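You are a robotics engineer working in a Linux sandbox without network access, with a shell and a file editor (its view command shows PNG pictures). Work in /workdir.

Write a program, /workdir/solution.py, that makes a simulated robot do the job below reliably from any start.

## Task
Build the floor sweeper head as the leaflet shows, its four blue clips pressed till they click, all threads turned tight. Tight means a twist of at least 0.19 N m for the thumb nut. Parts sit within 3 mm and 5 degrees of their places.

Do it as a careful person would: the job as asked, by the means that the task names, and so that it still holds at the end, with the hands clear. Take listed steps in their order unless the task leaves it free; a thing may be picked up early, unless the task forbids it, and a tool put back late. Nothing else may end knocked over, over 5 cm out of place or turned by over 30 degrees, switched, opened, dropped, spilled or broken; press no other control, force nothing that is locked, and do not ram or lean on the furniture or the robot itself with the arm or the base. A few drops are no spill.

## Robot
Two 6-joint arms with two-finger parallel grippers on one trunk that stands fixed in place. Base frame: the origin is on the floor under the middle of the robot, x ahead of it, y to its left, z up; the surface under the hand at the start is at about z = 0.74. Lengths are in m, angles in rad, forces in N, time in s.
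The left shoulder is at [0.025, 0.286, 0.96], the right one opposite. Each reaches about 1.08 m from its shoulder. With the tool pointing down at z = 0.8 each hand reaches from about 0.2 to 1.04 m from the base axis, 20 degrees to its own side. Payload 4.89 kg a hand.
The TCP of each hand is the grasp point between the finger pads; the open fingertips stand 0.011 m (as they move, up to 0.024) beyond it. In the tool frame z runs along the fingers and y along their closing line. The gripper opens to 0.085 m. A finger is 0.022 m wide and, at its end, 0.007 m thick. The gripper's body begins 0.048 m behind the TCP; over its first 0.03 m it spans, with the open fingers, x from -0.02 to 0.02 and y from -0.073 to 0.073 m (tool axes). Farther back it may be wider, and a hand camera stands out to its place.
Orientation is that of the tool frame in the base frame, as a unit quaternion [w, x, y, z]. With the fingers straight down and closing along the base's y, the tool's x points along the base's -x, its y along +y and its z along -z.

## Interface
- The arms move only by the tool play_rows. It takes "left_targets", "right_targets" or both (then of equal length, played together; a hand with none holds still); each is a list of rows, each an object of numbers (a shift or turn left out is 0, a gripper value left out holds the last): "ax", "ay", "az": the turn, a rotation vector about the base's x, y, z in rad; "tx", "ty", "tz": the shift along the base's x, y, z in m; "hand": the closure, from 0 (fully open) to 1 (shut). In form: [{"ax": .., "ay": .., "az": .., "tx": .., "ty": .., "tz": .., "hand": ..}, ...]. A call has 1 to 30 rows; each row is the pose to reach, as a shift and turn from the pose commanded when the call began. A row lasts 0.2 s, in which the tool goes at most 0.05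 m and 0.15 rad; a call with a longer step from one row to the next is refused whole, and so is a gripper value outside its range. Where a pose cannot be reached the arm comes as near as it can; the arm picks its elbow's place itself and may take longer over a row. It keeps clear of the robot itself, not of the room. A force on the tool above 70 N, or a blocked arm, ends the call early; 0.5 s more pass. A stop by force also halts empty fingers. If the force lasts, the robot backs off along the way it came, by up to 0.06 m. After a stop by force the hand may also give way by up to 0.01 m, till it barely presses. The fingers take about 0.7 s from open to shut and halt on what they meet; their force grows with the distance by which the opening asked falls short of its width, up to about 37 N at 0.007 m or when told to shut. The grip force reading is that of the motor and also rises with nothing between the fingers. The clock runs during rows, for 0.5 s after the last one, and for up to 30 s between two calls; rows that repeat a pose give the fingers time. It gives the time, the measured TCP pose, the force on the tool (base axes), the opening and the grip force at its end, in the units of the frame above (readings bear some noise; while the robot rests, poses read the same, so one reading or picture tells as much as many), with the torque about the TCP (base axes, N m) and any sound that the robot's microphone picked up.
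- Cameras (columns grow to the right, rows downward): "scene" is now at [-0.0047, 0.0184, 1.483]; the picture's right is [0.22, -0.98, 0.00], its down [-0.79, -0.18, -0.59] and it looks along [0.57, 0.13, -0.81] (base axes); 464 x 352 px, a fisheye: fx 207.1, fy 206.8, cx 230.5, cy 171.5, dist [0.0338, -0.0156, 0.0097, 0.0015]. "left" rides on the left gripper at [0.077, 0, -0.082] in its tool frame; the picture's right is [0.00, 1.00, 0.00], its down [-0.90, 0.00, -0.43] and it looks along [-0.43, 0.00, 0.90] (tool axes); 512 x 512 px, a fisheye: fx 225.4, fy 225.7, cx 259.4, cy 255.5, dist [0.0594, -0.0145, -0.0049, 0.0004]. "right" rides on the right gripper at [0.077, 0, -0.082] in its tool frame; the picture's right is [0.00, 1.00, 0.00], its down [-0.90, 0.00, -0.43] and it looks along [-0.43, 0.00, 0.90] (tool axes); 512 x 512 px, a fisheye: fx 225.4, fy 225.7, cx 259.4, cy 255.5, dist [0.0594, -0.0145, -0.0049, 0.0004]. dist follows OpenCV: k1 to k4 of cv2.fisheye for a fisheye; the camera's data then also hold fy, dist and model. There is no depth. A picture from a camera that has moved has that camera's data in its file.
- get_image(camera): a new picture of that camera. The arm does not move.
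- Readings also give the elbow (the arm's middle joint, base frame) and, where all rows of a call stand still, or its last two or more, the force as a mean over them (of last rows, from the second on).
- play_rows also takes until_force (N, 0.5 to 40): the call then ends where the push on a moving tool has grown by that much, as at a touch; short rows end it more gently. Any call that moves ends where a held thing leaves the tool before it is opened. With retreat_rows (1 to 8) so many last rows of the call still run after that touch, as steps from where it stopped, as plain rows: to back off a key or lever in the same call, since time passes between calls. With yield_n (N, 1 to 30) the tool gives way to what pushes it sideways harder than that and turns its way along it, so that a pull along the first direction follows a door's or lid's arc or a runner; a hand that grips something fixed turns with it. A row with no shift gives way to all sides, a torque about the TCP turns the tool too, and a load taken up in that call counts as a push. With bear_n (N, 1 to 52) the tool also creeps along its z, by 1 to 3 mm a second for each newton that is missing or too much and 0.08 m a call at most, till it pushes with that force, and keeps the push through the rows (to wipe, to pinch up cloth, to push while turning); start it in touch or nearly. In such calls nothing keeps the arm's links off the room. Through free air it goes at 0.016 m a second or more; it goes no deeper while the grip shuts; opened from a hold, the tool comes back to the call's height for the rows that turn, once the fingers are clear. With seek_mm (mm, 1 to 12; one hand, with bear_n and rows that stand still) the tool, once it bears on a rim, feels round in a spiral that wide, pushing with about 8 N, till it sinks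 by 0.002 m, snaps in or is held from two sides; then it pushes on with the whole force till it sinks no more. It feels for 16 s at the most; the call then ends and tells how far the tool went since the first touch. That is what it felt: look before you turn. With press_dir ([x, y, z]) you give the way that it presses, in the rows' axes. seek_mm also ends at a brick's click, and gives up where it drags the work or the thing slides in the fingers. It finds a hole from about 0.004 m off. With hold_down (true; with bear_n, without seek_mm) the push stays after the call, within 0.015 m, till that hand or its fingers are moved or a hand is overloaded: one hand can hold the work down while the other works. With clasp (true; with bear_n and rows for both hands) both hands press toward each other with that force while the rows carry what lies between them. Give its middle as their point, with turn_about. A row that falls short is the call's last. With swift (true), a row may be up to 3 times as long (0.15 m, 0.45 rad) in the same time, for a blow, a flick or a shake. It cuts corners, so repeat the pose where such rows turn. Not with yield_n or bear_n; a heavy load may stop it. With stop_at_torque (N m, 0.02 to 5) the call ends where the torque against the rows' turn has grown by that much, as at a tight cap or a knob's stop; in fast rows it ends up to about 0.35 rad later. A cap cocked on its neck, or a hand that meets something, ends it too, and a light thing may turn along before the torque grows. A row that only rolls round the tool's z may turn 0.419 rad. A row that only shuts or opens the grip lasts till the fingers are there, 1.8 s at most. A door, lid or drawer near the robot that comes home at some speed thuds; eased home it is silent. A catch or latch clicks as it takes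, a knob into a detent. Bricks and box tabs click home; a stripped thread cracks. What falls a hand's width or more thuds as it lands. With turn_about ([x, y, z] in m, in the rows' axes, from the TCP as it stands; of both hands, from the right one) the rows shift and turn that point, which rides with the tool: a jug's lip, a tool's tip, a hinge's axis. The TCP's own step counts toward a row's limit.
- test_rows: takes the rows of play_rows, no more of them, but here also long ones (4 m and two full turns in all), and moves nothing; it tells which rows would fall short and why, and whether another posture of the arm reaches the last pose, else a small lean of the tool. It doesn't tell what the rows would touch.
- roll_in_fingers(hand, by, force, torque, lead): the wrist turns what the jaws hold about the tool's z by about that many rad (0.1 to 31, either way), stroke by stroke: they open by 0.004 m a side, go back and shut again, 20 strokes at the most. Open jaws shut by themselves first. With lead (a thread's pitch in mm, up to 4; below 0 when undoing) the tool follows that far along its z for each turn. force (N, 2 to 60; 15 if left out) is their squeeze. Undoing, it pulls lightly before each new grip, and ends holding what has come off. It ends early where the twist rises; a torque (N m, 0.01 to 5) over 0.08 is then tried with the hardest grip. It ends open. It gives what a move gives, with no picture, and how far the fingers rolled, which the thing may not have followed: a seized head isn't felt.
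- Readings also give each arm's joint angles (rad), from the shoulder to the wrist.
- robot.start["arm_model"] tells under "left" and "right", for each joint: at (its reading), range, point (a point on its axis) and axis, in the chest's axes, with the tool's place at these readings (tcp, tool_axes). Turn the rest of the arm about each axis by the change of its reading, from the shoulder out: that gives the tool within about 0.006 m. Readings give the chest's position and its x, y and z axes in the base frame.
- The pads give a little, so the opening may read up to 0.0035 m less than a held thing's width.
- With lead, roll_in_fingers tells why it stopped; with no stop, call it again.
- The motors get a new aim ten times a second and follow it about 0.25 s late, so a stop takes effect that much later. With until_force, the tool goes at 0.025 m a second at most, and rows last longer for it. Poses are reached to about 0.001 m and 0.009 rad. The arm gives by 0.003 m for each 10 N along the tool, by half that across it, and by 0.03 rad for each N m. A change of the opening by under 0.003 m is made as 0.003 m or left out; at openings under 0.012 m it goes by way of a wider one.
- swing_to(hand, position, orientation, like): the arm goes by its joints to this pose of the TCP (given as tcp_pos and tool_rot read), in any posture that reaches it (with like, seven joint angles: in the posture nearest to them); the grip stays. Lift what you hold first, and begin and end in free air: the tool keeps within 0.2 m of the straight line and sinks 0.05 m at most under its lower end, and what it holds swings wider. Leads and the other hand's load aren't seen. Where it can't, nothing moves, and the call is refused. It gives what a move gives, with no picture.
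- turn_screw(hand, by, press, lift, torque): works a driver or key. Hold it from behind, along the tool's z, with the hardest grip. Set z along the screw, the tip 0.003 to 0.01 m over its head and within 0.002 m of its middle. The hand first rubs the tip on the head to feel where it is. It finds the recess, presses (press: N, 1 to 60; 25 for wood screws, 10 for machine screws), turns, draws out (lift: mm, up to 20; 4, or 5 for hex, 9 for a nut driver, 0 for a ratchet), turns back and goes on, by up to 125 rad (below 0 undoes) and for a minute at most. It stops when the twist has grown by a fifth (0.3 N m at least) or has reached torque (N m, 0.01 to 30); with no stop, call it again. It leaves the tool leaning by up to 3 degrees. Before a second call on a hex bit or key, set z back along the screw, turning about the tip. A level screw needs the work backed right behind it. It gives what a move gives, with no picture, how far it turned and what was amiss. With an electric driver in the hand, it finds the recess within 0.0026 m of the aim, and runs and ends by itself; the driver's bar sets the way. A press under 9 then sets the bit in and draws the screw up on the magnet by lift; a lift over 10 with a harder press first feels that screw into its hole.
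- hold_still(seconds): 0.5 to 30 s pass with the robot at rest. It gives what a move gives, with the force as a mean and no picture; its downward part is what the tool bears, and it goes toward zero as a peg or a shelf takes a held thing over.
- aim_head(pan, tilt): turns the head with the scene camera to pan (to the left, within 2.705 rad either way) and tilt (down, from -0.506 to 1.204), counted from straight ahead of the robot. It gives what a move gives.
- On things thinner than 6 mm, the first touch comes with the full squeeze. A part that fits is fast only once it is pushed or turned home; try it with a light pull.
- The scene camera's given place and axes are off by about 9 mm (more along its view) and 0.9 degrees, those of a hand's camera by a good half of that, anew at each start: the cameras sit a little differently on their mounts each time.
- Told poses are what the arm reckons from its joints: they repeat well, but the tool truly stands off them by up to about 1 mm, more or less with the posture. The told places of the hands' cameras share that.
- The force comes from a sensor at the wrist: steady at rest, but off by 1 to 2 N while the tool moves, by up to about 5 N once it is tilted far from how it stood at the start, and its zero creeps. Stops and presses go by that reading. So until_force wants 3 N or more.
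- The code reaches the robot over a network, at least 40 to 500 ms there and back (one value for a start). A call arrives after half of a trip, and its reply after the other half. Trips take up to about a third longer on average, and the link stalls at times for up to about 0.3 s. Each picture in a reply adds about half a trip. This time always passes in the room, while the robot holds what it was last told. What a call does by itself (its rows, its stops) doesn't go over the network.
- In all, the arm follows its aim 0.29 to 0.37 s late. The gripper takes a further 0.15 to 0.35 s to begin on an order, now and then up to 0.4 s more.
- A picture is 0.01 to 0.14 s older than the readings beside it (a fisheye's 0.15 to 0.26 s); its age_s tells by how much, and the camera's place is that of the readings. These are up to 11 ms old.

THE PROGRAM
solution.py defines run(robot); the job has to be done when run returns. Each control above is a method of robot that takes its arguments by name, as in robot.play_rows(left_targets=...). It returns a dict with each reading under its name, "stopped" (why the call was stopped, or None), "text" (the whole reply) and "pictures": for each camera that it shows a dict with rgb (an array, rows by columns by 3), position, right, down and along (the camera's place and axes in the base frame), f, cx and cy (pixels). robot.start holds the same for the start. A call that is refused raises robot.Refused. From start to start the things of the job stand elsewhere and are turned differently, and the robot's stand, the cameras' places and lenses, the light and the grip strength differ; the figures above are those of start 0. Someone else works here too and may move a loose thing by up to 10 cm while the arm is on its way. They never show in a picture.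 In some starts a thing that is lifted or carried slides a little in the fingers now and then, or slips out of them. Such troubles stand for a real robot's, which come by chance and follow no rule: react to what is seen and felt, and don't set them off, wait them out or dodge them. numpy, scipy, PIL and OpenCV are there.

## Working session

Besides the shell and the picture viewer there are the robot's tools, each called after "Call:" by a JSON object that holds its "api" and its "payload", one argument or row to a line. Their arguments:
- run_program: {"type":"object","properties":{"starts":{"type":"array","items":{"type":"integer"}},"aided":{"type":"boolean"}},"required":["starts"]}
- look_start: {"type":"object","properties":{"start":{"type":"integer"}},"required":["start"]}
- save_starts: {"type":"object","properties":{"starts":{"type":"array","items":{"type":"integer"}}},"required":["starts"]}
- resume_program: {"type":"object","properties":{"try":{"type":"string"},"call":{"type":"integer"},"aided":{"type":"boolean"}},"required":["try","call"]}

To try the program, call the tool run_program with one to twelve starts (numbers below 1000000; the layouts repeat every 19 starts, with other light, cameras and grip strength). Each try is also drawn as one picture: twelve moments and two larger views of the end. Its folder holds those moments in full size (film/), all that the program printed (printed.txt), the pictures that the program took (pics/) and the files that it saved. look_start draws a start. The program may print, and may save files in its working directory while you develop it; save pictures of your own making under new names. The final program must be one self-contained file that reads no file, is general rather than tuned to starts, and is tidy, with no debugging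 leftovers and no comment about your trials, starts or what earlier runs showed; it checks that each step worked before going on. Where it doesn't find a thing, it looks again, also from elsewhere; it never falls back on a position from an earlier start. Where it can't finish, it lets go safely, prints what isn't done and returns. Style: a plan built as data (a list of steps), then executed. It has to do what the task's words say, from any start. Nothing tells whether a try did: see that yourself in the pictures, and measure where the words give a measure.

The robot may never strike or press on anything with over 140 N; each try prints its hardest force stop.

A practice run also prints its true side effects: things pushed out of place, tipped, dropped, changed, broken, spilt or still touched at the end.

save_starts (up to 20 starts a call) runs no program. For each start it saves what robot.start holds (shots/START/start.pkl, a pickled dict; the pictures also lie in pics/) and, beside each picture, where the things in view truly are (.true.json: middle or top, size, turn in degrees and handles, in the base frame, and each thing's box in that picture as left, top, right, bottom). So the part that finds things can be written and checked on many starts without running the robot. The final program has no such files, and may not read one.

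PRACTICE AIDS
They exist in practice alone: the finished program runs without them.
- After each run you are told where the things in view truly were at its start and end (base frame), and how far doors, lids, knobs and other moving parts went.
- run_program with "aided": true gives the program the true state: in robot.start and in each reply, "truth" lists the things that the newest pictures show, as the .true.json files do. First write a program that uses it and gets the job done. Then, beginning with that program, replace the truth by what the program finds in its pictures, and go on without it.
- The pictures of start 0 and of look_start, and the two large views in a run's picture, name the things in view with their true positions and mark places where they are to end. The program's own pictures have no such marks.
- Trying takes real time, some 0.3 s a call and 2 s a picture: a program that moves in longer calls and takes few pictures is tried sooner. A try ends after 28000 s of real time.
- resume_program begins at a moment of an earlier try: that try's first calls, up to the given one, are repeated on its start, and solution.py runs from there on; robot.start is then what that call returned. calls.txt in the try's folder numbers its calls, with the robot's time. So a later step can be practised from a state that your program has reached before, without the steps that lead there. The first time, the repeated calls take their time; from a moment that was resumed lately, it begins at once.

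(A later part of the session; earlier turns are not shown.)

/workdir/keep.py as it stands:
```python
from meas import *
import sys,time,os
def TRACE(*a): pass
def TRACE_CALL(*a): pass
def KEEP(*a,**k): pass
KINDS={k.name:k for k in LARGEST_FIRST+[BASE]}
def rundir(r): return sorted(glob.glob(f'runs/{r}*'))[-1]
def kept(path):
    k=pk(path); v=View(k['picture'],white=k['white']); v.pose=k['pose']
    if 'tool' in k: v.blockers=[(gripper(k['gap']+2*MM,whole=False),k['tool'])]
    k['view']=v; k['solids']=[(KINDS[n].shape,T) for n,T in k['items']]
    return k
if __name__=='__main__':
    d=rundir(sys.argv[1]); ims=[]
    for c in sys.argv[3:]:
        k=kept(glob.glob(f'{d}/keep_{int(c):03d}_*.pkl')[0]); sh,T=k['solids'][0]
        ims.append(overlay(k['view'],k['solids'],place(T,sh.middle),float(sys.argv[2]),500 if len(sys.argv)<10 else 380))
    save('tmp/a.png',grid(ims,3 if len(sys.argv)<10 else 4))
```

```bash
cd /workdir && cat > log.sh <<'EOF'
#!/bin/bash
# log.sh RUN_startS [first call] [last call]
d=$(ls -d runs/$1* | tail -1); awk -v a=${2:-0} -v b=${3:-99999} '{n=substr($1,2)+0; if(n>=a&&n<=b) print}' $d/trace.txt | grep -v "${V:-^$}" | cut -c1-${W:-220}
EOF
ls runs/011_start17 | head -30; ./log.sh 011_start17 0 130
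```

```text
calls.txt
film
film.png
keep_058_sight.pkl
keep_060_sight.pkl
keep_066_measure.pkl
keep_075_sight.pkl
keep_077_sight.pkl
keep_083_measure.pkl
keep_092_sight.pkl
keep_094_sight.pkl
keep_100_measure.pkl
keep_110_sight.pkl
keep_112_sight.pkl
keep_118_measure.pkl
keep_128_sight.pkl
keep_130_sight.pkl
keep_136_measure.pkl
keep_145_sight.pkl
keep_147_sight.pkl
keep_153_measure.pkl
keep_163_sight.pkl
keep_165_sight.pkl
keep_171_measure.pkl
keep_185_sight.pkl
keep_187_sight.pkl
keep_193_measure.pkl
keep_208_sight.pkl
keep_210_sight.pkl
keep_216_measure.pkl
[48] found [('hood', '728.8 480.8 777.1', 3), ('roller', '506.3 -140.9 768.3', 0), ('roller', '576.4 -140.3 769.6', 3), ('box', '746.0 133.6 764.3', 0), ('box', '730.7 12.8 765.0', 1), ('comb', '686.5 -141.1 764.7', 3), 
[48] == step 0 bearing block move 1, t 75.5, cpu 56
[53] inspect bearing block 0.02 2 moved 0.6 0.3 -0.6 tilt 0 (1.1, [(146, 0.63, 2), (110, 0.64, -2), (66, 0.47, 0), (64, 0.44, 0)]) 0.63
[53] == step 0 bearing block move 2, t 115.3, cpu 58
[53] move left bearing block cost -1.4 grasp 0.014 0.1 0 at 506.0 347.9 749.7 0.0 -0.0 -168.9  
[58] sight 0.4 0.2 -0.5 0.0 1.4 0.0 0.62 122
[58]    chassis -0.3 0.1 -0.1 -0.0 -0.0 0.1 0.61 1532
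[60] sight -0.1 -0.6 0.2 0.0 -0.3 -0.1 0.69 96
[60]    chassis -0.3 -0.2 0.4 0.0 0.0 0.0 0.6 1212
[62]    height -0.1 -0.1 0.0 -0.1 -0.2 0.1 [0.1, -0.2, 1.2]
[66] measure bearing block -0.1 -0.0 0.2 -0.1 -1.5 -0.1 0.75 132
[66] == step 1 bearing block move 1, t 138.7, cpu 59
[70] inspect bearing block 0.02 2 moved 0.5 0.5 -0.3 tilt 0 (1.01, [(144, 0.6, 2), (93, 0.58, -2), (57, 0.43, 0), (53, 0.39, 0)]) 0.6
[70] == step 1 bearing block move 2, t 145.7, cpu 60
[70] move left bearing block cost -1.3 grasp 0.014 0.1 0 at 570.7 274.0 749.8 -0.0 -0.0 0.7  
[75] sight 0.4 -0.1 -0.2 0.0 1.6 -0.0 0.61 122
[75]    chassis -0.2 0.2 0.2 -0.0 0.0 0.1 0.64 1268
[77] sight -0.3 -0.4 -0.1 -0.0 -1.0 -0.1 0.68 96
[77]    chassis -0.5 -0.2 0.4 0.0 0.0 0.1 0.6 998
[79]    height 0.4 0.4 0.1 -0.0 -0.2 0.1 [-0.4, 0.1, 1.2]
[83] measure bearing block -0.3 0.7 -0.0 -0.5 0.2 -0.1 0.74 128
[83] == step 2 bearing block move 1, t 168.5, cpu 61
[87] inspect bearing block 0.02 2 moved 0.1 0.2 -0.9 tilt 0 (1.04, [(201, 0.72, 2), (121, 0.65, -2), (75, 0.45, 0), (65, 0.44, 0)]) 0.72
[87] == step 2 bearing block move 2, t 175.0, cpu 62
[87] move left bearing block cost -1.2 grasp 0.022 0.0 0 at 472.6 400.0 749.7 0.0 -0.0 70.8  
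[92] sight -0.6 -0.1 1.1 -0.0 -2.2 0.0 0.36 191
[92]    chassis -0.8 0.5 0.2 -0.0 -0.0 0.1 0.58 1520
[94] sight -0.1 -0.4 0.6 -0.0 -0.2 -0.0 0.43 171
[94]    chassis -0.8 0.2 0.0 0.0 -0.1 0.1 0.52 1227
[96]    height -0.4 0.3 1.0 0.1 0.1 0.0 [0.5, 0.4, 2.4]
[100] measure bearing block -0.3 -0.0 -0.3 -0.7 -0.2 -0.1 0.76 160
[100] == step 3 bearing block move 1, t 199.9, cpu 63
[105] inspect bearing block 0.02 2 moved -0.1 0.0 -0.3 tilt 0 (0.86, [(155, 0.63, 2), (96, 0.59, -2), (57, 0.43, 0), (54, 0.4, 0)]) 0.63
[105] == step 3 bearing block move 2, t 209.7, cpu 65
[105] move left bearing block cost -1.2 grasp 0.014 0.1 0 at 466.7 266.8 749.9 -0.0 -0.0 166.3  
[110] sight -0.2 0.0 -0.6 -0.0 -0.7 0.0 0.69 133
[110]    chassis -0.6 0.6 0.4 0.0 -0.0 0.1 0.62 1190
[112] sight 0.1 -0.1 0.5 -0.0 0.3 -0.0 0.66 133
[112]    chassis -0.9 0.4 0.6 0.0 0.1 0.2 0.59 936
[114]    height 0.2 0.1 -0.6 0.4 0.1 0.0 [0.3, -0.5, 1.3]
[118] measure bearing block -0.3 -0.3 -0.0 -0.2 0.1 -0.1 0.8 133
[118] == step 4 brush roller move 1, t 233.6, cpu 65
[123] inspect brush roller 0.02 2 moved 0.4 0.7 1.2 tilt 3 (1.18, [(123, 0.59, 2), (121, 0.59, 2)]) 0.59
[123] == step 4 brush roller move 2, t 244.5, cpu 67
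[123] move right brush roller cost -1.6 grasp 0.035 0.0 3 at 506.1 -140.7 752.1 -1.2 2.2 -0.1  
[128] sight 0.2 -0.5 -0.8 -0.0 0.3 -0.1 0.55 132
[128]    chassis -0.1 0.1 -0.0 -0.0 0.0 0.0 0.52 713
[130] sight 0.3 0.0 -0.2 0.0 -0.1 0.2 0.45 132
[130]    chassis 0.0 0.1 0.1 0.0 0.1 0.0 0.5 737
```

View /workdir/runs/011_start17/film.png

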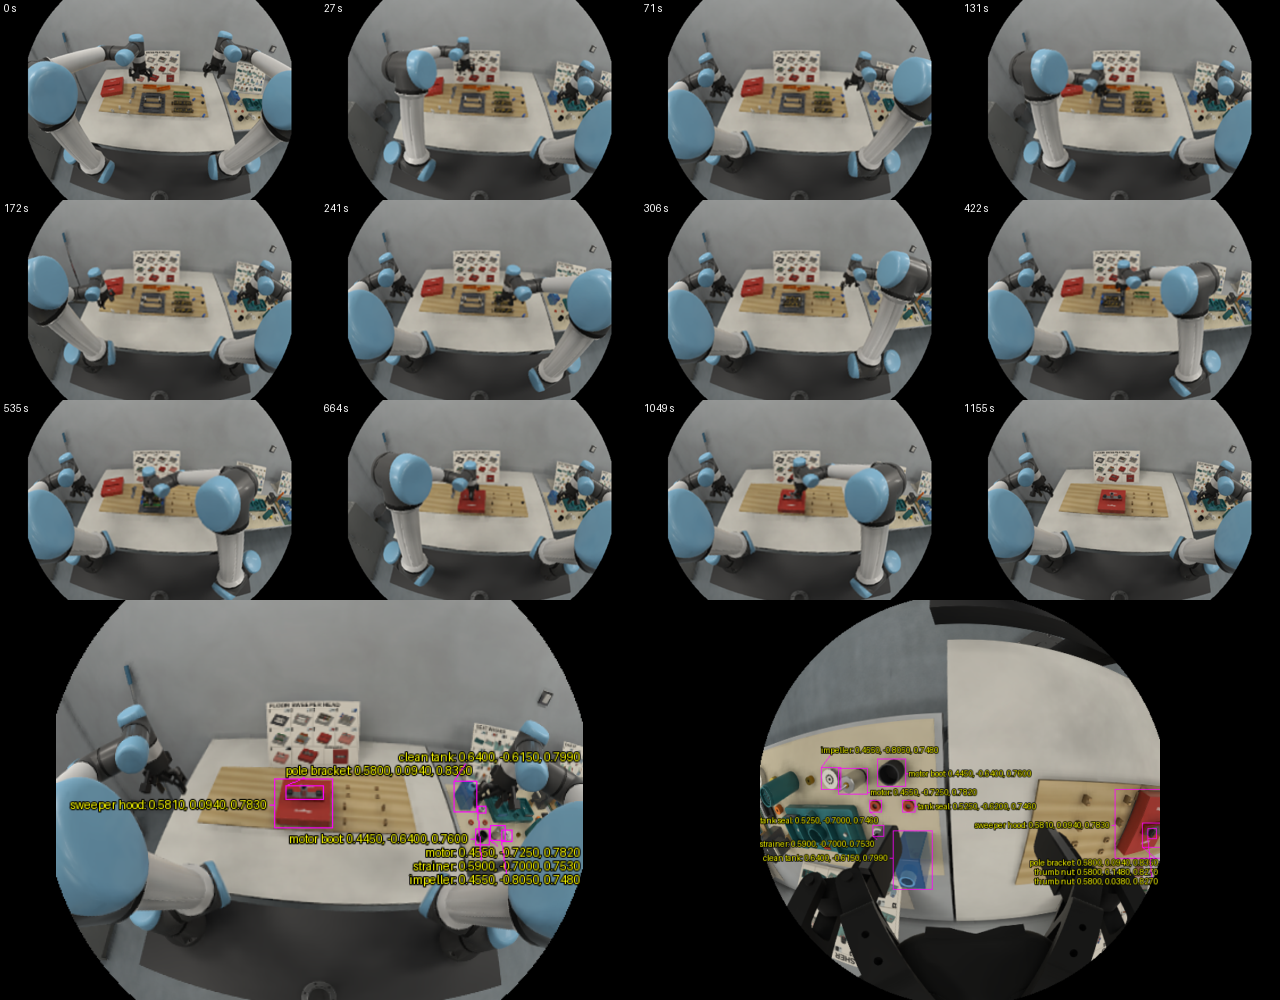

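```bash
cd /workdir && V="chassis\|== step.*move 2" ./log.sh 011_start17 130 430
```

```text
[130] sight 0.3 0.0 -0.2 0.0 -0.1 0.2 0.45 132
[132]    height 0.3 -0.1 2.0 -0.4 -0.0 -0.1 [-1.2, -0.6, 0.2]
[136] measure brush roller -0.2 -0.7 0.2 -0.2 0.2 -0.3 0.44 163
[136] == step 5 brush roller move 1, t 270.8, cpu 68
[140] inspect brush roller 0.02 2 moved 0.5 0.1 -0.4 tilt 2 (1.17, [(152, 0.69, 2), (151, 0.69, 2)]) 0.69
[140] move right brush roller cost -1.3 grasp 0.035 0.0 2 at 576.3 -140.4 751.7 2.9 1.7 179.9  
[145] sight -0.1 -0.1 -0.5 -0.0 -0.0 -0.1 0.56 140
[147] sight 0.1 -0.1 -0.1 -0.0 0.0 0.1 0.41 141
[149]    height 0.2 -0.5 2.0 0.2 0.1 0.2 [-0.6, -0.7, -0.4]
[153] measure brush roller 0.1 -1.1 0.5 -0.4 0.3 0.1 0.55 166
[153] == step 6 bearing clip move 1, t 302.2, cpu 71
[157] inspect bearing clip 0.02 2 moved 0.3 -0.1 0.3 tilt 0 (1.18, [(111, 0.67, 2), (58, 0.33, 1), (50, 0.35, 1), (28, 0.26, -2)]) 0.67
[157] move right bearing clip cost -1.0 grasp 0.029 0.0 0 at 674.3 -331.3 749.9 -0.0 0.0 42.4  
[163] sight 0.5 -0.2 1.5 0.0 3.5 -0.0 0.42 125
[165] sight -0.1 -0.2 -0.1 0.0 -0.5 0.0 0.38 107
[167]    height 0.4 0.3 1.2 0.4 -0.0 -0.1 [-0.9, 0.3, 0.8]
[171] measure bearing clip 0.3 -0.2 -0.4 -0.7 0.2 -0.4 0.5 114
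[175]    reply: None {'heard': 'snap'}
[175] pressed 28 0.5 0.8 -1.2 0.2 -0.4 0.2 snap
[176] == step 7 bearing clip move 1, t 344.2, cpu 73
[180] inspect bearing clip 0.02 2 moved 0.4 0.1 0.8 tilt 0 (1.21, [(89, 0.59, 2), (49, 0.31, 1), (45, 0.33, 1), (21, 0.24, -2)]) 0.59
[180] move right bearing clip cost -0.9 grasp 0.029 0.0 0 at 471.4 -303.4 750.7 -0.0 -0.0 142.3  
[185] sight 1.2 -0.0 1.0 -0.0 7.2 0.0 0.41 127
[187] sight -1.1 -0.3 0.6 0.0 -4.8 0.0 0.36 107
[189]    height -0.5 0.2 1.3 0.1 0.1 -0.1 [-0.5, 0.0, 0.6]
[193] measure bearing clip -0.4 0.2 -0.3 -0.3 -0.8 -0.5 0.59 116
[197]    reply: None {'heard': 'snap'}
[197] pressed 28 0.7 0.6 -1.1 0.2 -0.3 -0.0 snap
[198] == step 8 bearing clip move 1, t 383.7, cpu 75
[202] inspect bearing clip 0.02 2 moved 0.5 0.1 0.2 tilt 0 (1.21, [(109, 0.67, 2), (53, 0.36, 1), (51, 0.32, 1), (25, 0.25, -2)]) 0.67
[202] move right bearing clip cost -0.8 grasp 0.029 0.0 0 at 769.3 -259.3 749.7 -0.0 -0.0 48.9  
[208] sight -0.2 0.1 1.4 0.1 -1.0 -0.0 0.33 124
[210] sight -0.1 -0.1 -0.1 0.0 -0.5 -0.0 0.3 124
[212]    height 0.3 0.3 1.3 -0.1 -0.1 -0.2 [-0.8, -0.3, 1.1]
[216] measure bearing clip 0.4 0.2 -0.3 0.1 0.9 -0.1 0.67 110
[220]    reply: None {'heard': 'snap'}
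[220] pressed 28 0.4 0.3 -1.0 0.2 -0.0 -0.0 snap
[221] == step 9 bearing clip move 1, t 425.2, cpu 78
[225] inspect bearing clip 0.02 2 moved 0.4 -0.3 0.6 tilt 0 (1.22, [(97, 0.62, 2), (58, 0.37, 1), (55, 0.32, 1), (33, 0.27, -2)]) 0.62
[225] move right bearing clip cost -0.8 grasp 0.029 0.0 0 at 626.3 -244.4 751.0 -0.0 -0.0 136.8  
[230] sight -0.7 0.2 0.2 0.0 -4.2 0.0 0.3 122
[232] sight 1.2 -0.0 -0.3 0.0 8.0 -0.0 0.33 127
[234]    height 0.6 0.4 2.8 -0.1 -0.1 0.0 [-0.9, -0.8, 1.6]
[238] measure bearing clip 0.7 0.7 -0.3 -1.3 -0.4 0.0 0.67 115
[242]    reply: None {'heard': 'snap'}
[242] pressed 28 1.2 0.6 -1.0 0.1 -0.4 0.0 snap
[243] == step 10 roller comb move 1, t 463.2, cpu 80
[247] inspect roller comb 0.02 2 moved -0.6 -1.1 2.0 tilt 0 (1.1, [(121, 0.5, 2), (48, 0.28, -2)]) 0.5
[247] move right roller comb cost 0.9 grasp 0.008 2.0 0 at 640.8 -142.3 751.3 -0.0 -0.0 -0.2  
[252] sight -1.0 0.2 1.6 -0.0 -0.3 -0.4 0.53 173
[254] sight -0.3 -0.1 -0.5 0.0 0.6 -0.0 0.53 173
[256]    height -0.4 -0.0 9.1 -0.3 -0.2 -0.1 [0.2, -0.1, -0.9]
[257]    reply: None {'the right tool went since the first touch': [0.0032, -0.0011, -0.0007]}
[257]    height 1.1 -1.3 -0.6 -0.7 1.9 -0.3 [-4.5, -1.4, 8.8]
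[261] measure roller comb 0.6 -1.0 -0.0 -0.4 0.5 0.0 0.82 171
[261] == step 11 roller comb move 1, t 512.0, cpu 83
[265] inspect roller comb 0.02 2 moved -0.7 0.3 -0.2 tilt 0 (1.15, [(148, 0.57, 2), (48, 0.28, -2)]) 0.57
[265] move right roller comb cost 0.9 grasp 0.008 2.0 0 at 685.8 -140.8 749.5 0.0 0.0 179.8  
[270] sight -0.2 -0.5 1.0 0.0 -0.9 -0.0 0.53 114
[272] sight -0.1 0.3 -0.0 -0.0 -0.1 0.1 0.46 171
[278] measure roller comb 0.3 0.3 -0.2 -0.3 0.5 -0.2 0.85 171
[278] == step 12 dust box move 1, t 542.1, cpu 85
[282] inspect dust box 0.02 2 moved 0.6 -0.1 -1.2 tilt 0 (0.84, [(222, 0.57, 2), (129, 0.69, 0), (129, 0.69, -2), (124, 0.55, 0)]) 0.57
[282] move right dust box cost -0.4 grasp 0.0029 0.0 0 at 731.4 12.7 749.7 0.0 -0.0 18.5  
[288] sight 0.5 -0.3 -0.3 0.0 0.3 -0.2 0.59 183
[290] sight -0.3 0.2 -0.2 0.0 0.1 0.0 0.58 184
[292]    height 0.2 -0.1 0.8 -0.1 -0.0 0.2 [-0.7, -0.5, 0.4]
[296] measure dust box 0.2 -1.1 0.7 0.3 0.3 -0.1 0.69 248
[296] == step 13 dust box move 1, t 579.4, cpu 90
[301] inspect dust box 0.02 2 moved -0.3 0.5 0.2 tilt 0 (0.89, [(237, 0.59, 2), (126, 0.68, 0), (126, 0.68, -2), (117, 0.53, 0)]) 0.59
[301] move left dust box cost -0.4 grasp 0.0029 0.0 0 at 745.6 134.0 750.5 0.0 -0.0 0.2  
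[306] sight -0.3 -0.5 0.3 -0.2 -0.4 -0.0 0.77 171
[308] sight -0.3 0.0 0.0 -0.1 -0.1 0.1 0.77 170
[310]    height 0.3 -0.0 0.7 -0.3 0.1 -0.0 [0.7, 0.2, 2.2]
[314] measure dust box 0.3 0.4 0.8 0.0 -0.3 0.1 0.78 287
[314] == step 14 hood move 1, t 616.0, cpu 93
[318] inspect hood 0.02 2 moved 0.2 0.2 -0.1 tilt 3 (0.95, [(256, 0.72, 2), (256, 0.72, 2)]) 0.72
[318] move left hood cost -1.8 grasp 0.032 0.0 3 at 728.0 479.6 748.6 -2.5 2.4 12.8  
[322] measure bearing block 0.4 -0.5 0.0 0.5 0.4 0.6 0.97 4
[322] measure bearing block 0.0 0.0 0.0 -0.0 -0.0 0.0 0.0 0
[322] measure bearing block 0.3 0.4 0.0 -0.4 0.3 -0.5 0.97 4
[322] measure bearing block 0.0 0.0 0.0 -0.0 -0.0 0.0 0.0 0
[322] measure brush roller 0.1 -0.6 0.4 -0.2 0.7 -0.1 0.58 254
[322] measure brush roller 0.0 -0.8 0.4 -0.5 -0.4 0.5 0.38 291
[322] measure bearing clip -0.1 0.3 0.3 0.5 0.6 -0.1 0.67 175
[322] measure bearing clip -0.6 -0.5 0.7 -0.5 0.9 0.0 0.61 203
[322] measure bearing clip -0.2 0.0 0.9 1.5 0.4 0.0 0.64 192
[322] measure bearing clip 0.0 0.1 0.7 1.4 0.6 -0.7 0.68 220
[322] measure roller comb -1.7 -0.6 -0.1 0.0 2.3 -0.0 0.63 424
[322] measure roller comb 0.0 -0.0 0.2 0.1 -0.0 -0.1 0.59 398
[322] measure dust box 0.7 -0.8 0.1 -0.3 -1.0 -0.1 0.79 422
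[322] measure dust box -0.1 0.2 0.5 -0.0 0.3 0.1 0.69 544
[322] == step 14 hood move 3, t 632.9, cpu 95
[326] inspect hood 0.02 2 moved 0.0 -0.1 -0.1 tilt 3 (0.94, [(273, 0.75, 2), (273, 0.75, 2)]) 0.75
[326] == step 14 hood move 4, t 640.9, cpu 97
[326] move left hood cost -1.8 grasp 0.032 0.0 3 at 728.0 479.5 748.5 -2.5 2.4 12.8  
[333] sight -0.8 -0.3 -0.1 -0.0 -0.1 -0.2 0.71 199
[335] sight 0.4 -0.0 -0.1 -0.1 -0.0 0.1 0.71 198
[337]    height 0.3 -0.2 0.2 -0.1 -0.1 -0.3 [0.0, -0.5, 2.0]
[341] measure hood 0.2 -0.2 -0.1 0.0 -0.1 -0.3 0.74 206
[341] == step 15 pole bracket move 1, t 668.5, cpu 97
[345] inspect pole bracket 0.02 2 moved 0.1 -0.0 -0.2 tilt 0 (0.91, [(230, 0.69, 2), (-16, 0.15, -2)]) 0.69
[345] move left pole bracket cost -0.1 grasp 0.026000000000000002 0.0 0 at 685.6 268.6 749.8 -0.0 -0.0 90.1  
[350] sight -0.8 -0.2 -1.5 -0.0 -0.8 -0.1 0.51 163
[352] sight -0.5 0.1 0.5 0.0 -0.0 0.1 0.51 163
[354]    height 0.1 0.2 1.3 -0.2 -0.0 0.1 [0.3, -0.1, 0.9]
[358] measure pole bracket -0.3 0.4 -0.4 -0.0 -0.1 -0.1 0.68 182
[358] == step 16 thumb nut move 1, t 697.1, cpu 99
[363] inspect thumb nut 0.02 2 moved 0.4 -0.1 -0.5 tilt 0 (1.25, [(109, 0.74, 2), (53, 0.41, -2)]) 0.74
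[363] move right thumb nut cost -2.0 grasp 0.0256 0.0 0 at 596.4 -316.3 749.8 -0.0 -0.0 145.9  
[368] sight 0.1 0.0 -2.1 0.0 0.9 -0.0 0.37 102
[370] sight -2.4 -0.4 -1.8 -0.1 -24.4 -0.0 0.37 78
[373] sight -1.1 -0.1 0.6 -0.0 -3.2 -0.0 0.42 73
[376] == step 16 thumb nut move 4, t 740.0, cpu 101
[380] inspect thumb nut 0.02 3 moved -3.9 -3.3 -3.2 tilt 0 (1.28, [(104, 0.71, 2), (49, 0.4, -2)]) 0.71
[380] == step 16 thumb nut move 5, t 747.3, cpu 103
[380] move right thumb nut cost -1.7 grasp 0.0256 0.4 0 at 557.2 -149.7 750.2 -0.0 -0.0 12.7  
[385] sight 0.1 -0.2 -0.5 -0.0 0.4 -0.0 0.41 99
[387] sight -0.0 0.0 -0.6 0.0 -0.1 -0.0 0.4 99
[389]    height -0.4 0.1 6.9 0.1 -0.1 0.2 [0.5, 0.2, 0.5]
[393] measure thumb nut 0.2 0.1 -0.3 0.9 -0.2 -0.1 0.64 102
[396]    reply: None {'fingers rolled': 18.5, 'strokes': 7}
[396] rolled 18.5  580.8 149.9 850.9 151.8 96.6 0.0
[397]    reply: None {'fingers rolled': 15.708, 'strokes': 6}
[397] rolled 34.2  581.1 149.0 848.1 -151.1 -96.7 0.7
[398]    reply: the twist at the wrist rose to the torque asked for {'fingers rolled': 4.224, 'strokes': 4}
[398] rolled 38.4 the twist at the wrist rose to the torque asked for 580.8 149.4 847.9 80.3 -160.6 -0.7
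[400] measure thumb nut -0.1 0.0 0.2 -2.4 -2.6 -0.1 0.6 101
[400] == step 17 thumb nut move 1, t 941.6, cpu 104
[404] inspect thumb nut 0.02 2 moved 0.3 0.0 -0.1 tilt 0 (1.25, [(106, 0.72, 2), (49, 0.4, -2)]) 0.72
[404] move right thumb nut cost -1.8 grasp 0.0256 0.30000000000000004 0 at 794.3 -195.3 749.9 0.0 0.0 15.8  
[409] sight 0.2 -0.2 -1.7 -0.0 1.7 0.0 0.35 92
[411] sight 0.0 -0.1 0.8 -0.0 0.1 0.0 0.41 92
[413]    height 0.2 0.1 11.0 0.1 0.1 0.2 [-0.6, 0.0, -0.4]
[414]    reply: stopped in row 2 (right hand): it sank and bears again, or is held from two sides; the commanded pose is now the measured one {'the right tool went since the first touch': [-0.0017, -0.0003, -0.0003]}
[414]    height -1.2 0.2 5.7 0.7 -0.9 -4.4 [1.9, -0.3, -0.7]
[418] measure thumb nut -0.8 0.2 -0.5 0.2 0.1 0.0 0.65 101
[421]    reply: None {'fingers rolled': 18.151, 'strokes': 7}
[421] rolled 18.2  579.5 38.2 850.3 157.2 87.2 0.2
[422]    reply: None {'fingers rolled': 15.708, 'strokes': 6}
[422] rolled 33.9  580.3 38.2 847.9 -157.1 -86.9 1.4
[423]    reply: the twist at the wrist rose to the torque asked for {'fingers rolled': 4.224, 'strokes': 4}
[423] rolled 38.1 the twist at the wrist rose to the torque asked for 580.6 38.5 847.5 48.6 -172.5 -0.4
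[425] measure thumb nut -0.1 0.0 -1.5 0.1 -1.5 0.0 0.59 90
[426] !!! The sweeper head is built.
[426] end, cpu 106
```

```bash
cd /workdir && V="   chassis\|== step.*move 2" ./log.sh 011_start1/ 0 140; d=runs/011_start1; grep -v "   chassis\|== step.*move 2" $d/trace.txt | awk '{n=substr($1,2)+0; if(n<=140) print}' | cut -c1-1200
```

```text
[48] found [('hood', '681.2 553.5 778.0', 0), ('roller', '506.8 -90.8 768.1', 1), ('roller', '576.5 -90.0 768.6', 0), ('box', '746.3 29.4 764.2', 1), ('box', '746.0 184.2 764.5', 1), ('comb', '670.3 -320.6 761.0', 5), ('comb', '460.2 -236.7 755.2', 95), ('bracket', '685.5 318.9 774.5', 0), ('clip', '569.7 -211.5 758.7', 0), ('clip', '747.4 -273.7 757.6', 0), ('clip', '636.4 -71.6 758.0', 0), ('clip', '792.2 -129.7 757.8', 0), ('nut', '742.2 -108.6 758.1', 0), ('nut', '739.4 -235.5 757.9', 0), ('block', '476.3 276.0 763.8', 0), ('block', '477.7 334.0 762.8', 0), ('block', '567.5 328.7 762.6', 0)]
[48] == step 0 bearing block move 1, t 70.5, cpu 74
[53] inspect bearing block 0.02 2 moved -0.1 0.1 0.6 tilt 0 (1.1, [(129, 0.57, 2), (94, 0.58, -2), (70, 0.47, 0), (59, 0.41, 0)]) 0.57
[53] move left bearing block cost -1.2 grasp 0.014 0.1 0 at 477.5 334.1 750.4 0.0 -0.0 33.0  
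[58] sight 0.8 0.0 -0.7 -0.0 2.5 0.0 0.52 122
[60] sight -0.1 0.2 0.1 -0.0 -0.4 0.0 0.52 122
[62]    height -0.0 0.4 10.3 0.3 -0.2 0.3 [0.1, -0.1, -0.6]
[63]    reply: stopped in row 2 (left hand): it sank and bears again, or is held from two sides; the commanded pose is now the measured one {'the left tool went since the first touch': [-0.0024, -0.0001, 0.0002]}
[63]    height -2.0 0.2 1.7 0.3 -1.2 0.4 [1.9, 0.1, 0.7]
[67] measure bearing block -0.8 -0.0 0.0 -0.1 -1.6 0.9 0.66 125
[67] == step 1 bearing block move 1, t 139.1, cpu 76
[71] inspect bearing block 0.02 2 moved -0.1 0.5 0.4 tilt 0 (1.05, [(139, 0.56, 2), (75, 0.48, -2), (43, 0.36, 0), (43, 0.35, 0)]) 0.56
[71] move left bearing block cost -1.1 grasp 0.022 0.0 0 at 567.5 329.2 750.0 -0.0 -0.0 76.1  
[76] sight -0.6 -0.7 -1.8 0.0 -2.0 -0.0 0.36 167
[78] sight 0.1 -0.3 0.8 -0.0 0.3 -0.0 0.42 166
[80]    height 0.5 -0.1 10.6 -0.1 -0.1 0.3 [0.4, 0.0, 0.6]
[81]    reply: stopped in row 2 (left hand): it sank and bears again, or is held from two sides; the commanded pose is now the measured one {'the left tool went since the first touch': [0.0, 0.0002, -0.0087]}
[81]    height -0.0 0.3 1.1 -0.3 0.0 0.3 [0.2, 0.4, 2.2]
[85] measure bearing block 0.2 0.4 0.1 -0.4 0.3 -0.3 0.61 161
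[85] == step 2 bearing block move 1, t 171.7, cpu 79
[89] inspect bearing block 0.02 2 moved 0.5 -0.3 -0.8 tilt 0 (1.09, [(148, 0.58, 2), (89, 0.53, -2), (51, 0.39, 0), (43, 0.34, 0)]) 0.58
[89] move left bearing block cost -1.1 grasp 0.022 0.0 0 at 476.7 275.7 750.0 -0.0 -0.0 93.7  
[94] sight -0.0 -0.5 -1.2 -0.0 -0.1 -0.0 0.37 169
[96] sight -0.2 -0.2 0.1 -0.0 -0.8 -0.0 0.42 168
[98]    height 0.1 0.1 1.6 -0.3 0.1 -0.2 [0.4, 0.1, 0.8]
[102] measure bearing block 0.1 -0.1 0.2 -0.3 0.2 -0.2 0.66 161
[102] == step 3 bearing block move 1, t 200.5, cpu 81
[102] !!! bearing block at x -27.25, y -80 mm on the chassis: no bearing block is to be had.
[135] measure bearing block 0.3 -0.2 0.6 0.0 0.8 -0.9 0.46 228
[135] measure bearing block 1.3 -0.5 1.5 -0.7 1.8 0.5 0.55 320
[135] !!! The bearing block at x -27.25, y 80 mm on the chassis has left its seat.
[135] measure bearing block 0.7 0.4 0.2 -0.5 0.1 0.0 0.58 182
[135] found [('hood', '681.3 553.6 778.0', 1), ('roller', '577.0 -91.1 769.5', 0), ('roller', '507.0 -90.4 769.8', 2), ('box', '746.8 184.4 763.8', 6), ('box', '747.3 29.8 763.5', 86), ('comb', '670.4 -321.1 759.6', 5), ('comb', '459.0 -236.2 752.7', 97), ('bracket', '685.2 319.3 774.3', 0), ('clip', '569.5 -211.8 758.2', 0), ('clip', '748.1 -274.0 757.3', 0), ('clip', '636.4 -71.5 758.0', 0), ('clip', '793.3 -130.2 757.1', 0), ('nut', '742.7 -108.8 757.4', 0), ('nut', '739.8 -236.1 757.2', 0), ('block', '553.5 223.8 767.7', 0), ('block', '466.2 551.0 763.9', 0)]
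[135] == step 1 bearing block move 3, t 241.4, cpu 147
[140] inspect bearing block 0.02 3 moved -0.4 0.3 -0.5 tilt 0 (0.79, [(117, 0.62, 2), (82, 0.69, -2), (60, 0.51, 0), (48, 0.45, 0)]) 0.62
[140] == step 1 bearing block move 4, t 281.3, cpu 148
[140] move left bearing block cost -0.7 grasp 0.014 0.1 0 at 553.1 224.1 754.1 0.0 -0.0 -178.7  awk: fatal: cannot open file `runs/011_start1/views_526_survey.pkl/trace.txt' for reading: Not a directory
```

```bash
cd /workdir && sed -i 's|d=$(ls -d runs/$1\* . tail -1)|d=$(ls -d runs/$1 runs/$1_* 2>/dev/null \| head -1)|' log.sh && cat log.sh && W=400 V="   chassis\|== step.*move 2\|found" ./log.sh 011_start1 140 430 | awk 'NR<=150'
```

```text
#!/bin/bash
# log.sh RUN_startS [first call] [last call]
d=$(ls -d runs/$1 runs/$1_* 2>/dev/null | head -1); awk -v a=${2:-0} -v b=${3:-99999} '{n=substr($1,2)+0; if(n>=a&&n<=b) print}' $d/trace.txt | grep -v "${V:-^$}" | cut -c1-${W:-220}
[140] inspect bearing block 0.02 3 moved -0.4 0.3 -0.5 tilt 0 (0.79, [(117, 0.62, 2), (82, 0.69, -2), (60, 0.51, 0), (48, 0.45, 0)]) 0.62
[140] == step 1 bearing block move 4, t 281.3, cpu 148
[140] move left bearing block cost -0.7 grasp 0.014 0.1 0 at 553.1 224.1 754.1 0.0 -0.0 -178.7  
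[146] sight 0.1 -0.0 -0.6 0.0 0.5 -0.0 0.55 122
[148] sight -0.1 -0.3 -0.5 0.0 -0.4 -0.0 0.52 111
[150]    height -0.1 0.0 1.4 0.2 -0.3 -0.1 [0.5, -0.2, 0.9]
[154] measure bearing block 0.1 0.1 0.4 -0.1 -1.5 -0.5 0.69 134
[154] == step 3 bearing block move 3, t 304.3, cpu 148
[158] inspect bearing block 0.02 2 moved 0.0 0.0 0.1 tilt 0 (0.84, [(141, 0.57, 2), (87, 0.53, -2), (48, 0.37, 0), (43, 0.35, 0)]) 0.57
[158] == step 3 bearing block move 4, t 310.2, cpu 150
[158] move left bearing block cost -1.4 grasp 0.022 0.0 0 at 466.2 551.0 751.0 -0.0 -0.0 159.6  
[164] sight -0.6 -0.6 -0.8 -0.0 -2.1 -0.0 0.36 169
[166] sight -0.1 -0.1 0.2 -0.0 -0.3 -0.0 0.38 168
[168]    height -0.2 -0.4 10.2 0.2 0.2 -0.1 [0.1, -0.2, -0.6]
[169]    reply: stopped in row 2 (left hand): it sank and bears again, or is held from two sides; the commanded pose is now the measured one {'the left tool went since the first touch': [-0.0025, 0.0004, 0.0002]}
[169]    height -2.1 0.3 1.3 0.2 -0.8 0.9 [1.6, -0.2, 0.7]
[173] measure bearing block -1.8 0.3 0.1 -0.9 -0.7 -0.0 0.6 161
[173] == step 4 brush roller move 1, t 343.8, cpu 150
[178] inspect brush roller 0.02 2 moved 0.3 0.3 -0.4 tilt 2 (1.16, [(169, 0.73, 2), (169, 0.73, 2)]) 0.73
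[178] move right brush roller cost -1.7 grasp 0.035 0.0 2 at 506.8 -90.2 751.9 -0.4 1.7 -0.2  
[183] sight 0.0 -0.4 -1.0 -0.0 0.3 0.0 0.56 160
[185] sight 0.3 0.0 -0.6 -0.0 1.0 -0.1 0.42 160
[187]    height 0.3 -0.0 1.5 -0.3 -0.3 -0.2 [-0.2, 0.7, 1.1]
[191] measure brush roller 0.4 -1.0 0.1 0.5 0.3 -0.6 0.46 167
[191] == step 5 brush roller move 1, t 377.7, cpu 153
[195] inspect brush roller 0.02 2 moved 0.3 1.5 0.1 tilt 2 (1.16, [(165, 0.72, 2), (165, 0.72, 2)]) 0.72
[195] move right brush roller cost -1.3 grasp 0.035 0.0 2 at 576.8 -89.9 752.1 2.5 1.7 179.8  
[200] sight 0.2 -0.1 -0.8 -0.0 -0.3 0.2 0.54 161
[202] sight -0.0 -0.3 0.4 -0.0 -0.1 -0.1 0.42 159
[204]    height 0.4 0.0 0.5 -0.3 -0.2 -0.2 [-0.3, 0.5, 0.5]
[208] measure brush roller 0.2 -0.7 0.9 -0.2 -0.1 -0.2 0.53 183
[208] == step 6 bearing clip move 1, t 406.7, cpu 155
[212] inspect bearing clip 0.02 2 moved 0.4 0.0 -0.0 tilt 0 (1.2, [(130, 0.76, 2), (71, 0.36, 1), (61, 0.39, 1), (30, 0.26, -2)]) 0.76
[212] move right bearing clip cost -1.0 grasp 0.029 0.0 0 at 569.9 -211.8 750.2 -0.0 0.0 69.4  
[217] sight 0.4 -0.1 0.4 0.0 2.6 -0.0 0.5 127
[219] sight -0.0 -0.1 0.3 0.0 -0.2 0.0 0.36 127
[221]    height 0.2 -0.1 1.0 0.3 -0.1 0.3 [-0.1, 0.5, 0.3]
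[225] measure bearing clip 0.1 0.4 -0.4 -1.4 0.5 -0.3 0.62 113
[229]    reply: None {'heard': 'snap'}
[229] pressed 28 0.5 0.5 -0.8 0.2 -0.3 0.1 snap
[230] == step 7 bearing clip move 1, t 443.3, cpu 157
[234] inspect bearing clip 0.02 2 moved -0.4 0.2 0.8 tilt 0 (1.18, [(119, 0.71, 2), (69, 0.4, 1), (64, 0.34, 1), (31, 0.27, -2)]) 0.71
[234] move right bearing clip cost -0.8 grasp 0.029 0.0 0 at 747.7 -273.9 750.1 -0.0 -0.0 -176.8  
[240] sight 0.4 -0.0 0.6 0.0 3.0 -0.0 0.54 127
[242] sight 0.0 -0.0 0.1 0.0 0.2 -0.0 0.4 127
[244]    height -0.0 0.1 1.4 -0.1 -0.0 0.2 [-0.1, 0.3, 0.3]
[248] measure bearing clip -0.0 0.4 -0.3 -1.7 0.1 0.4 0.65 111
[252]    reply: None {'heard': 'snap'}
[252] pressed 28 0.7 -0.0 -0.7 0.2 -0.2 0.1 snap
[253] == step 8 bearing clip move 1, t 483.5, cpu 159
[257] inspect bearing clip 0.02 2 moved 0.2 -0.1 0.2 tilt 0 (1.2, [(127, 0.74, 2), (76, 0.42, 1), (73, 0.36, 1), (36, 0.28, -2)]) 0.74
[257] move right bearing clip cost -0.5 grasp 0.029 0.0 0 at 636.6 -71.5 750.2 -0.0 -0.0 34.0  
[263] sight 0.7 -0.1 0.2 0.0 4.2 -0.0 0.36 127
[265] sight 0.0 -0.0 1.0 0.0 0.1 -0.0 0.36 127
[267]    height -0.3 -0.5 1.0 -0.2 -0.2 0.0 [-0.5, 0.4, 1.2]
[271] measure bearing clip -0.2 0.2 -0.4 -1.1 -0.0 -0.1 0.7 113
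[275]    reply: None {'heard': 'snap'}
[275] pressed 28 0.7 0.2 -0.6 0.2 -0.0 0.0 snap
[276] == step 9 bearing clip move 1, t 521.5, cpu 161
[280] inspect bearing clip 0.02 2 moved -0.7 0.6 1.3 tilt 0 (1.21, [(113, 0.68, 2), (74, 0.37, 1), (66, 0.39, 1), (37, 0.28, -2)]) 0.68
[280] move right bearing clip cost 0.1 grasp 0.029 0.0 0 at 792.5 -129.5 750.3 0.0 -0.0 132.6  
[285] sight 0.3 -0.1 -0.1 0.1 2.0 -0.0 0.3 127
[287] sight 0.7 0.1 -0.2 0.0 4.4 -0.0 0.31 127
[289]    height 0.1 -0.4 2.2 -0.2 -0.1 -0.0 [-0.2, 0.1, 1.6]
[293] measure bearing clip 0.2 0.1 -0.4 -2.6 -0.4 -0.2 0.64 115
[297]    reply: None {'heard': 'snap'}
[297] pressed 28 0.8 0.4 -0.7 0.2 -0.3 -0.0 snap
[298] == step 10 roller comb move 1, t 557.4, cpu 163
[302] inspect roller comb 0.02 2 moved 0.7 0.4 0.8 tilt 5 (1.08, [(214, 0.7, 2), (61, 0.29, -2)]) 0.7
[302] move right roller comb cost 0.3 grasp 0.008 2.0 5 at 670.5 -319.5 745.5 5.5 0.8 40.7  
[308] sight 0.5 -0.1 0.4 -0.0 -0.6 0.1 0.65 119
[310] sight 0.4 -0.1 0.3 -0.0 -0.6 -0.0 0.66 118
[312]    height -0.4 -0.1 9.3 -0.3 0.1 0.0 [0.2, -0.3, 0.1]
[313]    reply: stopped in row 2 (right hand): it sank and bears again, or is held from two sides; the commanded pose is now the measured one {'the right tool went since the first touch': [0.0004, 0.0003, -0.0092]}
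[313]    height 0.0 0.0 -0.3 -0.1 0.3 0.0 [-0.5, 0.0, 1.1]
[317] measure roller comb 0.0 0.6 -0.1 -0.3 0.1 0.0 0.84 117
[317] == step 11 roller comb move 1, t 591.4, cpu 165
[321] inspect roller comb 0.02 2 moved 0.1 0.1 1.4 tilt 94 (0.95, [(236, 0.59, 0), (51, 0.28, 0)]) 0.59
[321] move right roller comb cost 8.6 grasp 0.03 0.6000000000000001 5 at 467.9 -248.3 755.0 -99.1 44.4 88.4  handover
[327] sight -0.7 -0.4 3.6 -0.0 2.6 0.1 0.59 172
[330] handover -0.1 -0.3 -1.1 -0.1 0.4 0.2 0.84 106
[338] sight -0.7 -0.3 -0.0 -0.0 0.0 0.0 0.49 117
[340] sight 0.1 -0.3 -0.2 -0.0 -0.0 -0.2 0.58 104
[346] measure roller comb -0.0 0.4 -0.0 0.2 -0.1 -0.2 0.81 115
[346] == step 12 dust box move 1, t 645.6, cpu 170
[350] inspect dust box 0.02 2 moved -1.0 -0.1 0.9 tilt 2 (0.88, [(195, 0.52, 2), (109, 0.61, 0), (109, 0.61, -2), (98, 0.47, 0)]) 0.52
[350] move left dust box cost -0.2 grasp 0.0029 0.0 2 at 746.2 184.2 750.7 -0.6 -1.4 -0.0  
[356] sight -1.0 -0.7 -0.2 -0.0 -0.7 -0.1 0.65 186
[358] sight 0.1 0.2 0.5 0.1 0.0 0.0 0.69 178
[360]    height -0.2 -0.5 0.3 -0.1 0.1 -0.1 [0.1, 0.0, 0.2]
[364] measure dust box -0.5 -0.4 0.4 -0.3 0.3 -0.3 0.67 287
[364] == step 13 dust box move 1, t 682.2, cpu 176
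[369] inspect dust box 0.02 2 moved -0.8 -0.3 0.7 tilt 0 (0.87, [(235, 0.59, 2), (131, 0.7, 0), (131, 0.7, -2), (121, 0.54, 0)]) 0.59
[369] move right dust box cost -0.5 grasp 0.0029 0.1 0 at 746.5 29.5 750.2 -0.0 0.0 179.8  
[374] sight -0.8 -0.3 0.7 0.1 -0.2 0.1 0.58 230
[376] sight 0.0 -0.2 -0.5 0.1 0.1 0.0 0.61 220
[378]    height 0.3 0.4 0.3 -0.2 0.2 -0.4 [-0.2, 0.2, 0.8]
[382] measure dust box 0.4 -0.0 0.2 -0.2 -0.5 -0.3 0.79 249
[382] == step 14 hood move 1, t 718.7, cpu 180
[387] inspect hood 0.02 2 moved 0.0 -0.6 0.4 tilt 0 (0.92, [(234, 0.67, 2), (234, 0.67, 2)]) 0.67
[387] move left hood cost -1.8 grasp 0.032 0.0 0 at 681.4 553.0 749.9 0.0 0.0 35.9  
[391] measure bearing block -0.2 0.3 -0.0 -0.3 -0.2 -0.3 0.69 3
[391] measure bearing block 0.5 0.7 -0.0 -1.0 0.7 -0.8 0.96 4
[391] measure bearing block 0.2 -0.1 -0.0 0.1 0.2 0.1 0.47 1
[391] measure bearing block 0.0 0.0 0.0 0.0 0.0 -0.0 0.0 1
[391] measure brush roller -1.0 1.2 0.2 -2.3 -1.3 -0.7 0.3 236
[391] measure brush roller -0.7 0.9 0.9 0.2 -0.5 0.0 0.3 226
[391] measure bearing clip -1.9 -0.7 0.3 0.8 0.8 0.1 0.56 152
[391] measure bearing clip -0.6 -1.0 1.1 -1.3 0.2 0.6 0.52 186
[391] measure bearing clip -1.0 0.1 1.0 1.7 0.3 0.0 0.52 193
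[391] measure bearing clip -0.3 -0.0 0.9 1.5 0.6 -0.4 0.57 220
[391] measure roller comb 0.2 -0.3 0.7 0.1 -2.0 0.3 0.57 419
[391] measure roller comb 3.9 -0.4 1.9 0.5 -8.3 0.1 0.58 422
[391] !!! The roller comb at x -53.3, y 0 mm on the chassis has left its seat.
[391] measure dust box -0.1 -0.9 -0.2 0.2 -1.0 0.1 0.6 420
[391] measure dust box -1.0 -0.5 0.9 0.6 1.7 -0.2 0.62 547
[391] == step 11 roller comb move 3, t 736.0, cpu 182
[391] !!! roller comb at x -53.3, y 0 mm on the chassis: no roller comb is to be had.
[424] measure bearing block 0.1 -0.2 -0.0 0.3 0.2 0.2 0.78 5
[424] measure bearing block 0.1 0.2 -0.0 -0.2 0.1 -0.2 0.98 4
[424] measure bearing block 0.2 -0.1 -0.0 0.1 0.2 0.2 0.37 2
[424] measure bearing block 0.0 0.0 0.0 -0.0 -0.0 0.0 0.0 0
[424] measure brush roller -0.8 0.7 0.6 -0.4 -2.0 -0.2 0.39 248
[424] measure brush roller -0.7 0.4 -0.9 0.4 0.0 -0.3 0.34 290
[424] measure bearing clip -0.7 -0.6 0.5 -1.2 0.6 -0.3 0.59 180
[424] measure bearing clip 0.2 -0.2 0.6 -1.4 0.6 0.6 0.66 215
[424] measure bearing clip -0.6 -0.3 0.9 -0.4 0.3 0.1 0.58 154
[424] measure bearing clip 0.1 0.5 1.4 1.4 -0.2 0.3 0.58 205
[424] measure roller comb 0.1 0.3 0.8 -0.2 -1.1 -0.1 0.59 426
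[424] measure dust box -0.3 -0.8 0.9 -0.3 -0.8 -0.5 0.7 421
[424] measure dust box 0.0 -0.1 1.2 -0.5 0.6 -0.2 0.71 542
[424] == step 11 roller comb move 5, t 778.2, cpu 202
[424] !!! roller comb at x -53.3, y 0 mm on the chassis: no roller comb is to be had.
```

```bash
cd /workdir && sed -i "s|def rundir(r): .*|def rundir(r): return (glob.glob(f'runs/{r}')+sorted(glob.glob(f'runs/{r}_*')))[0]|" keep.py && python3 keep.py 011_start17 0.08 368 370 373 385 387 411
```

```text
(no output)
```

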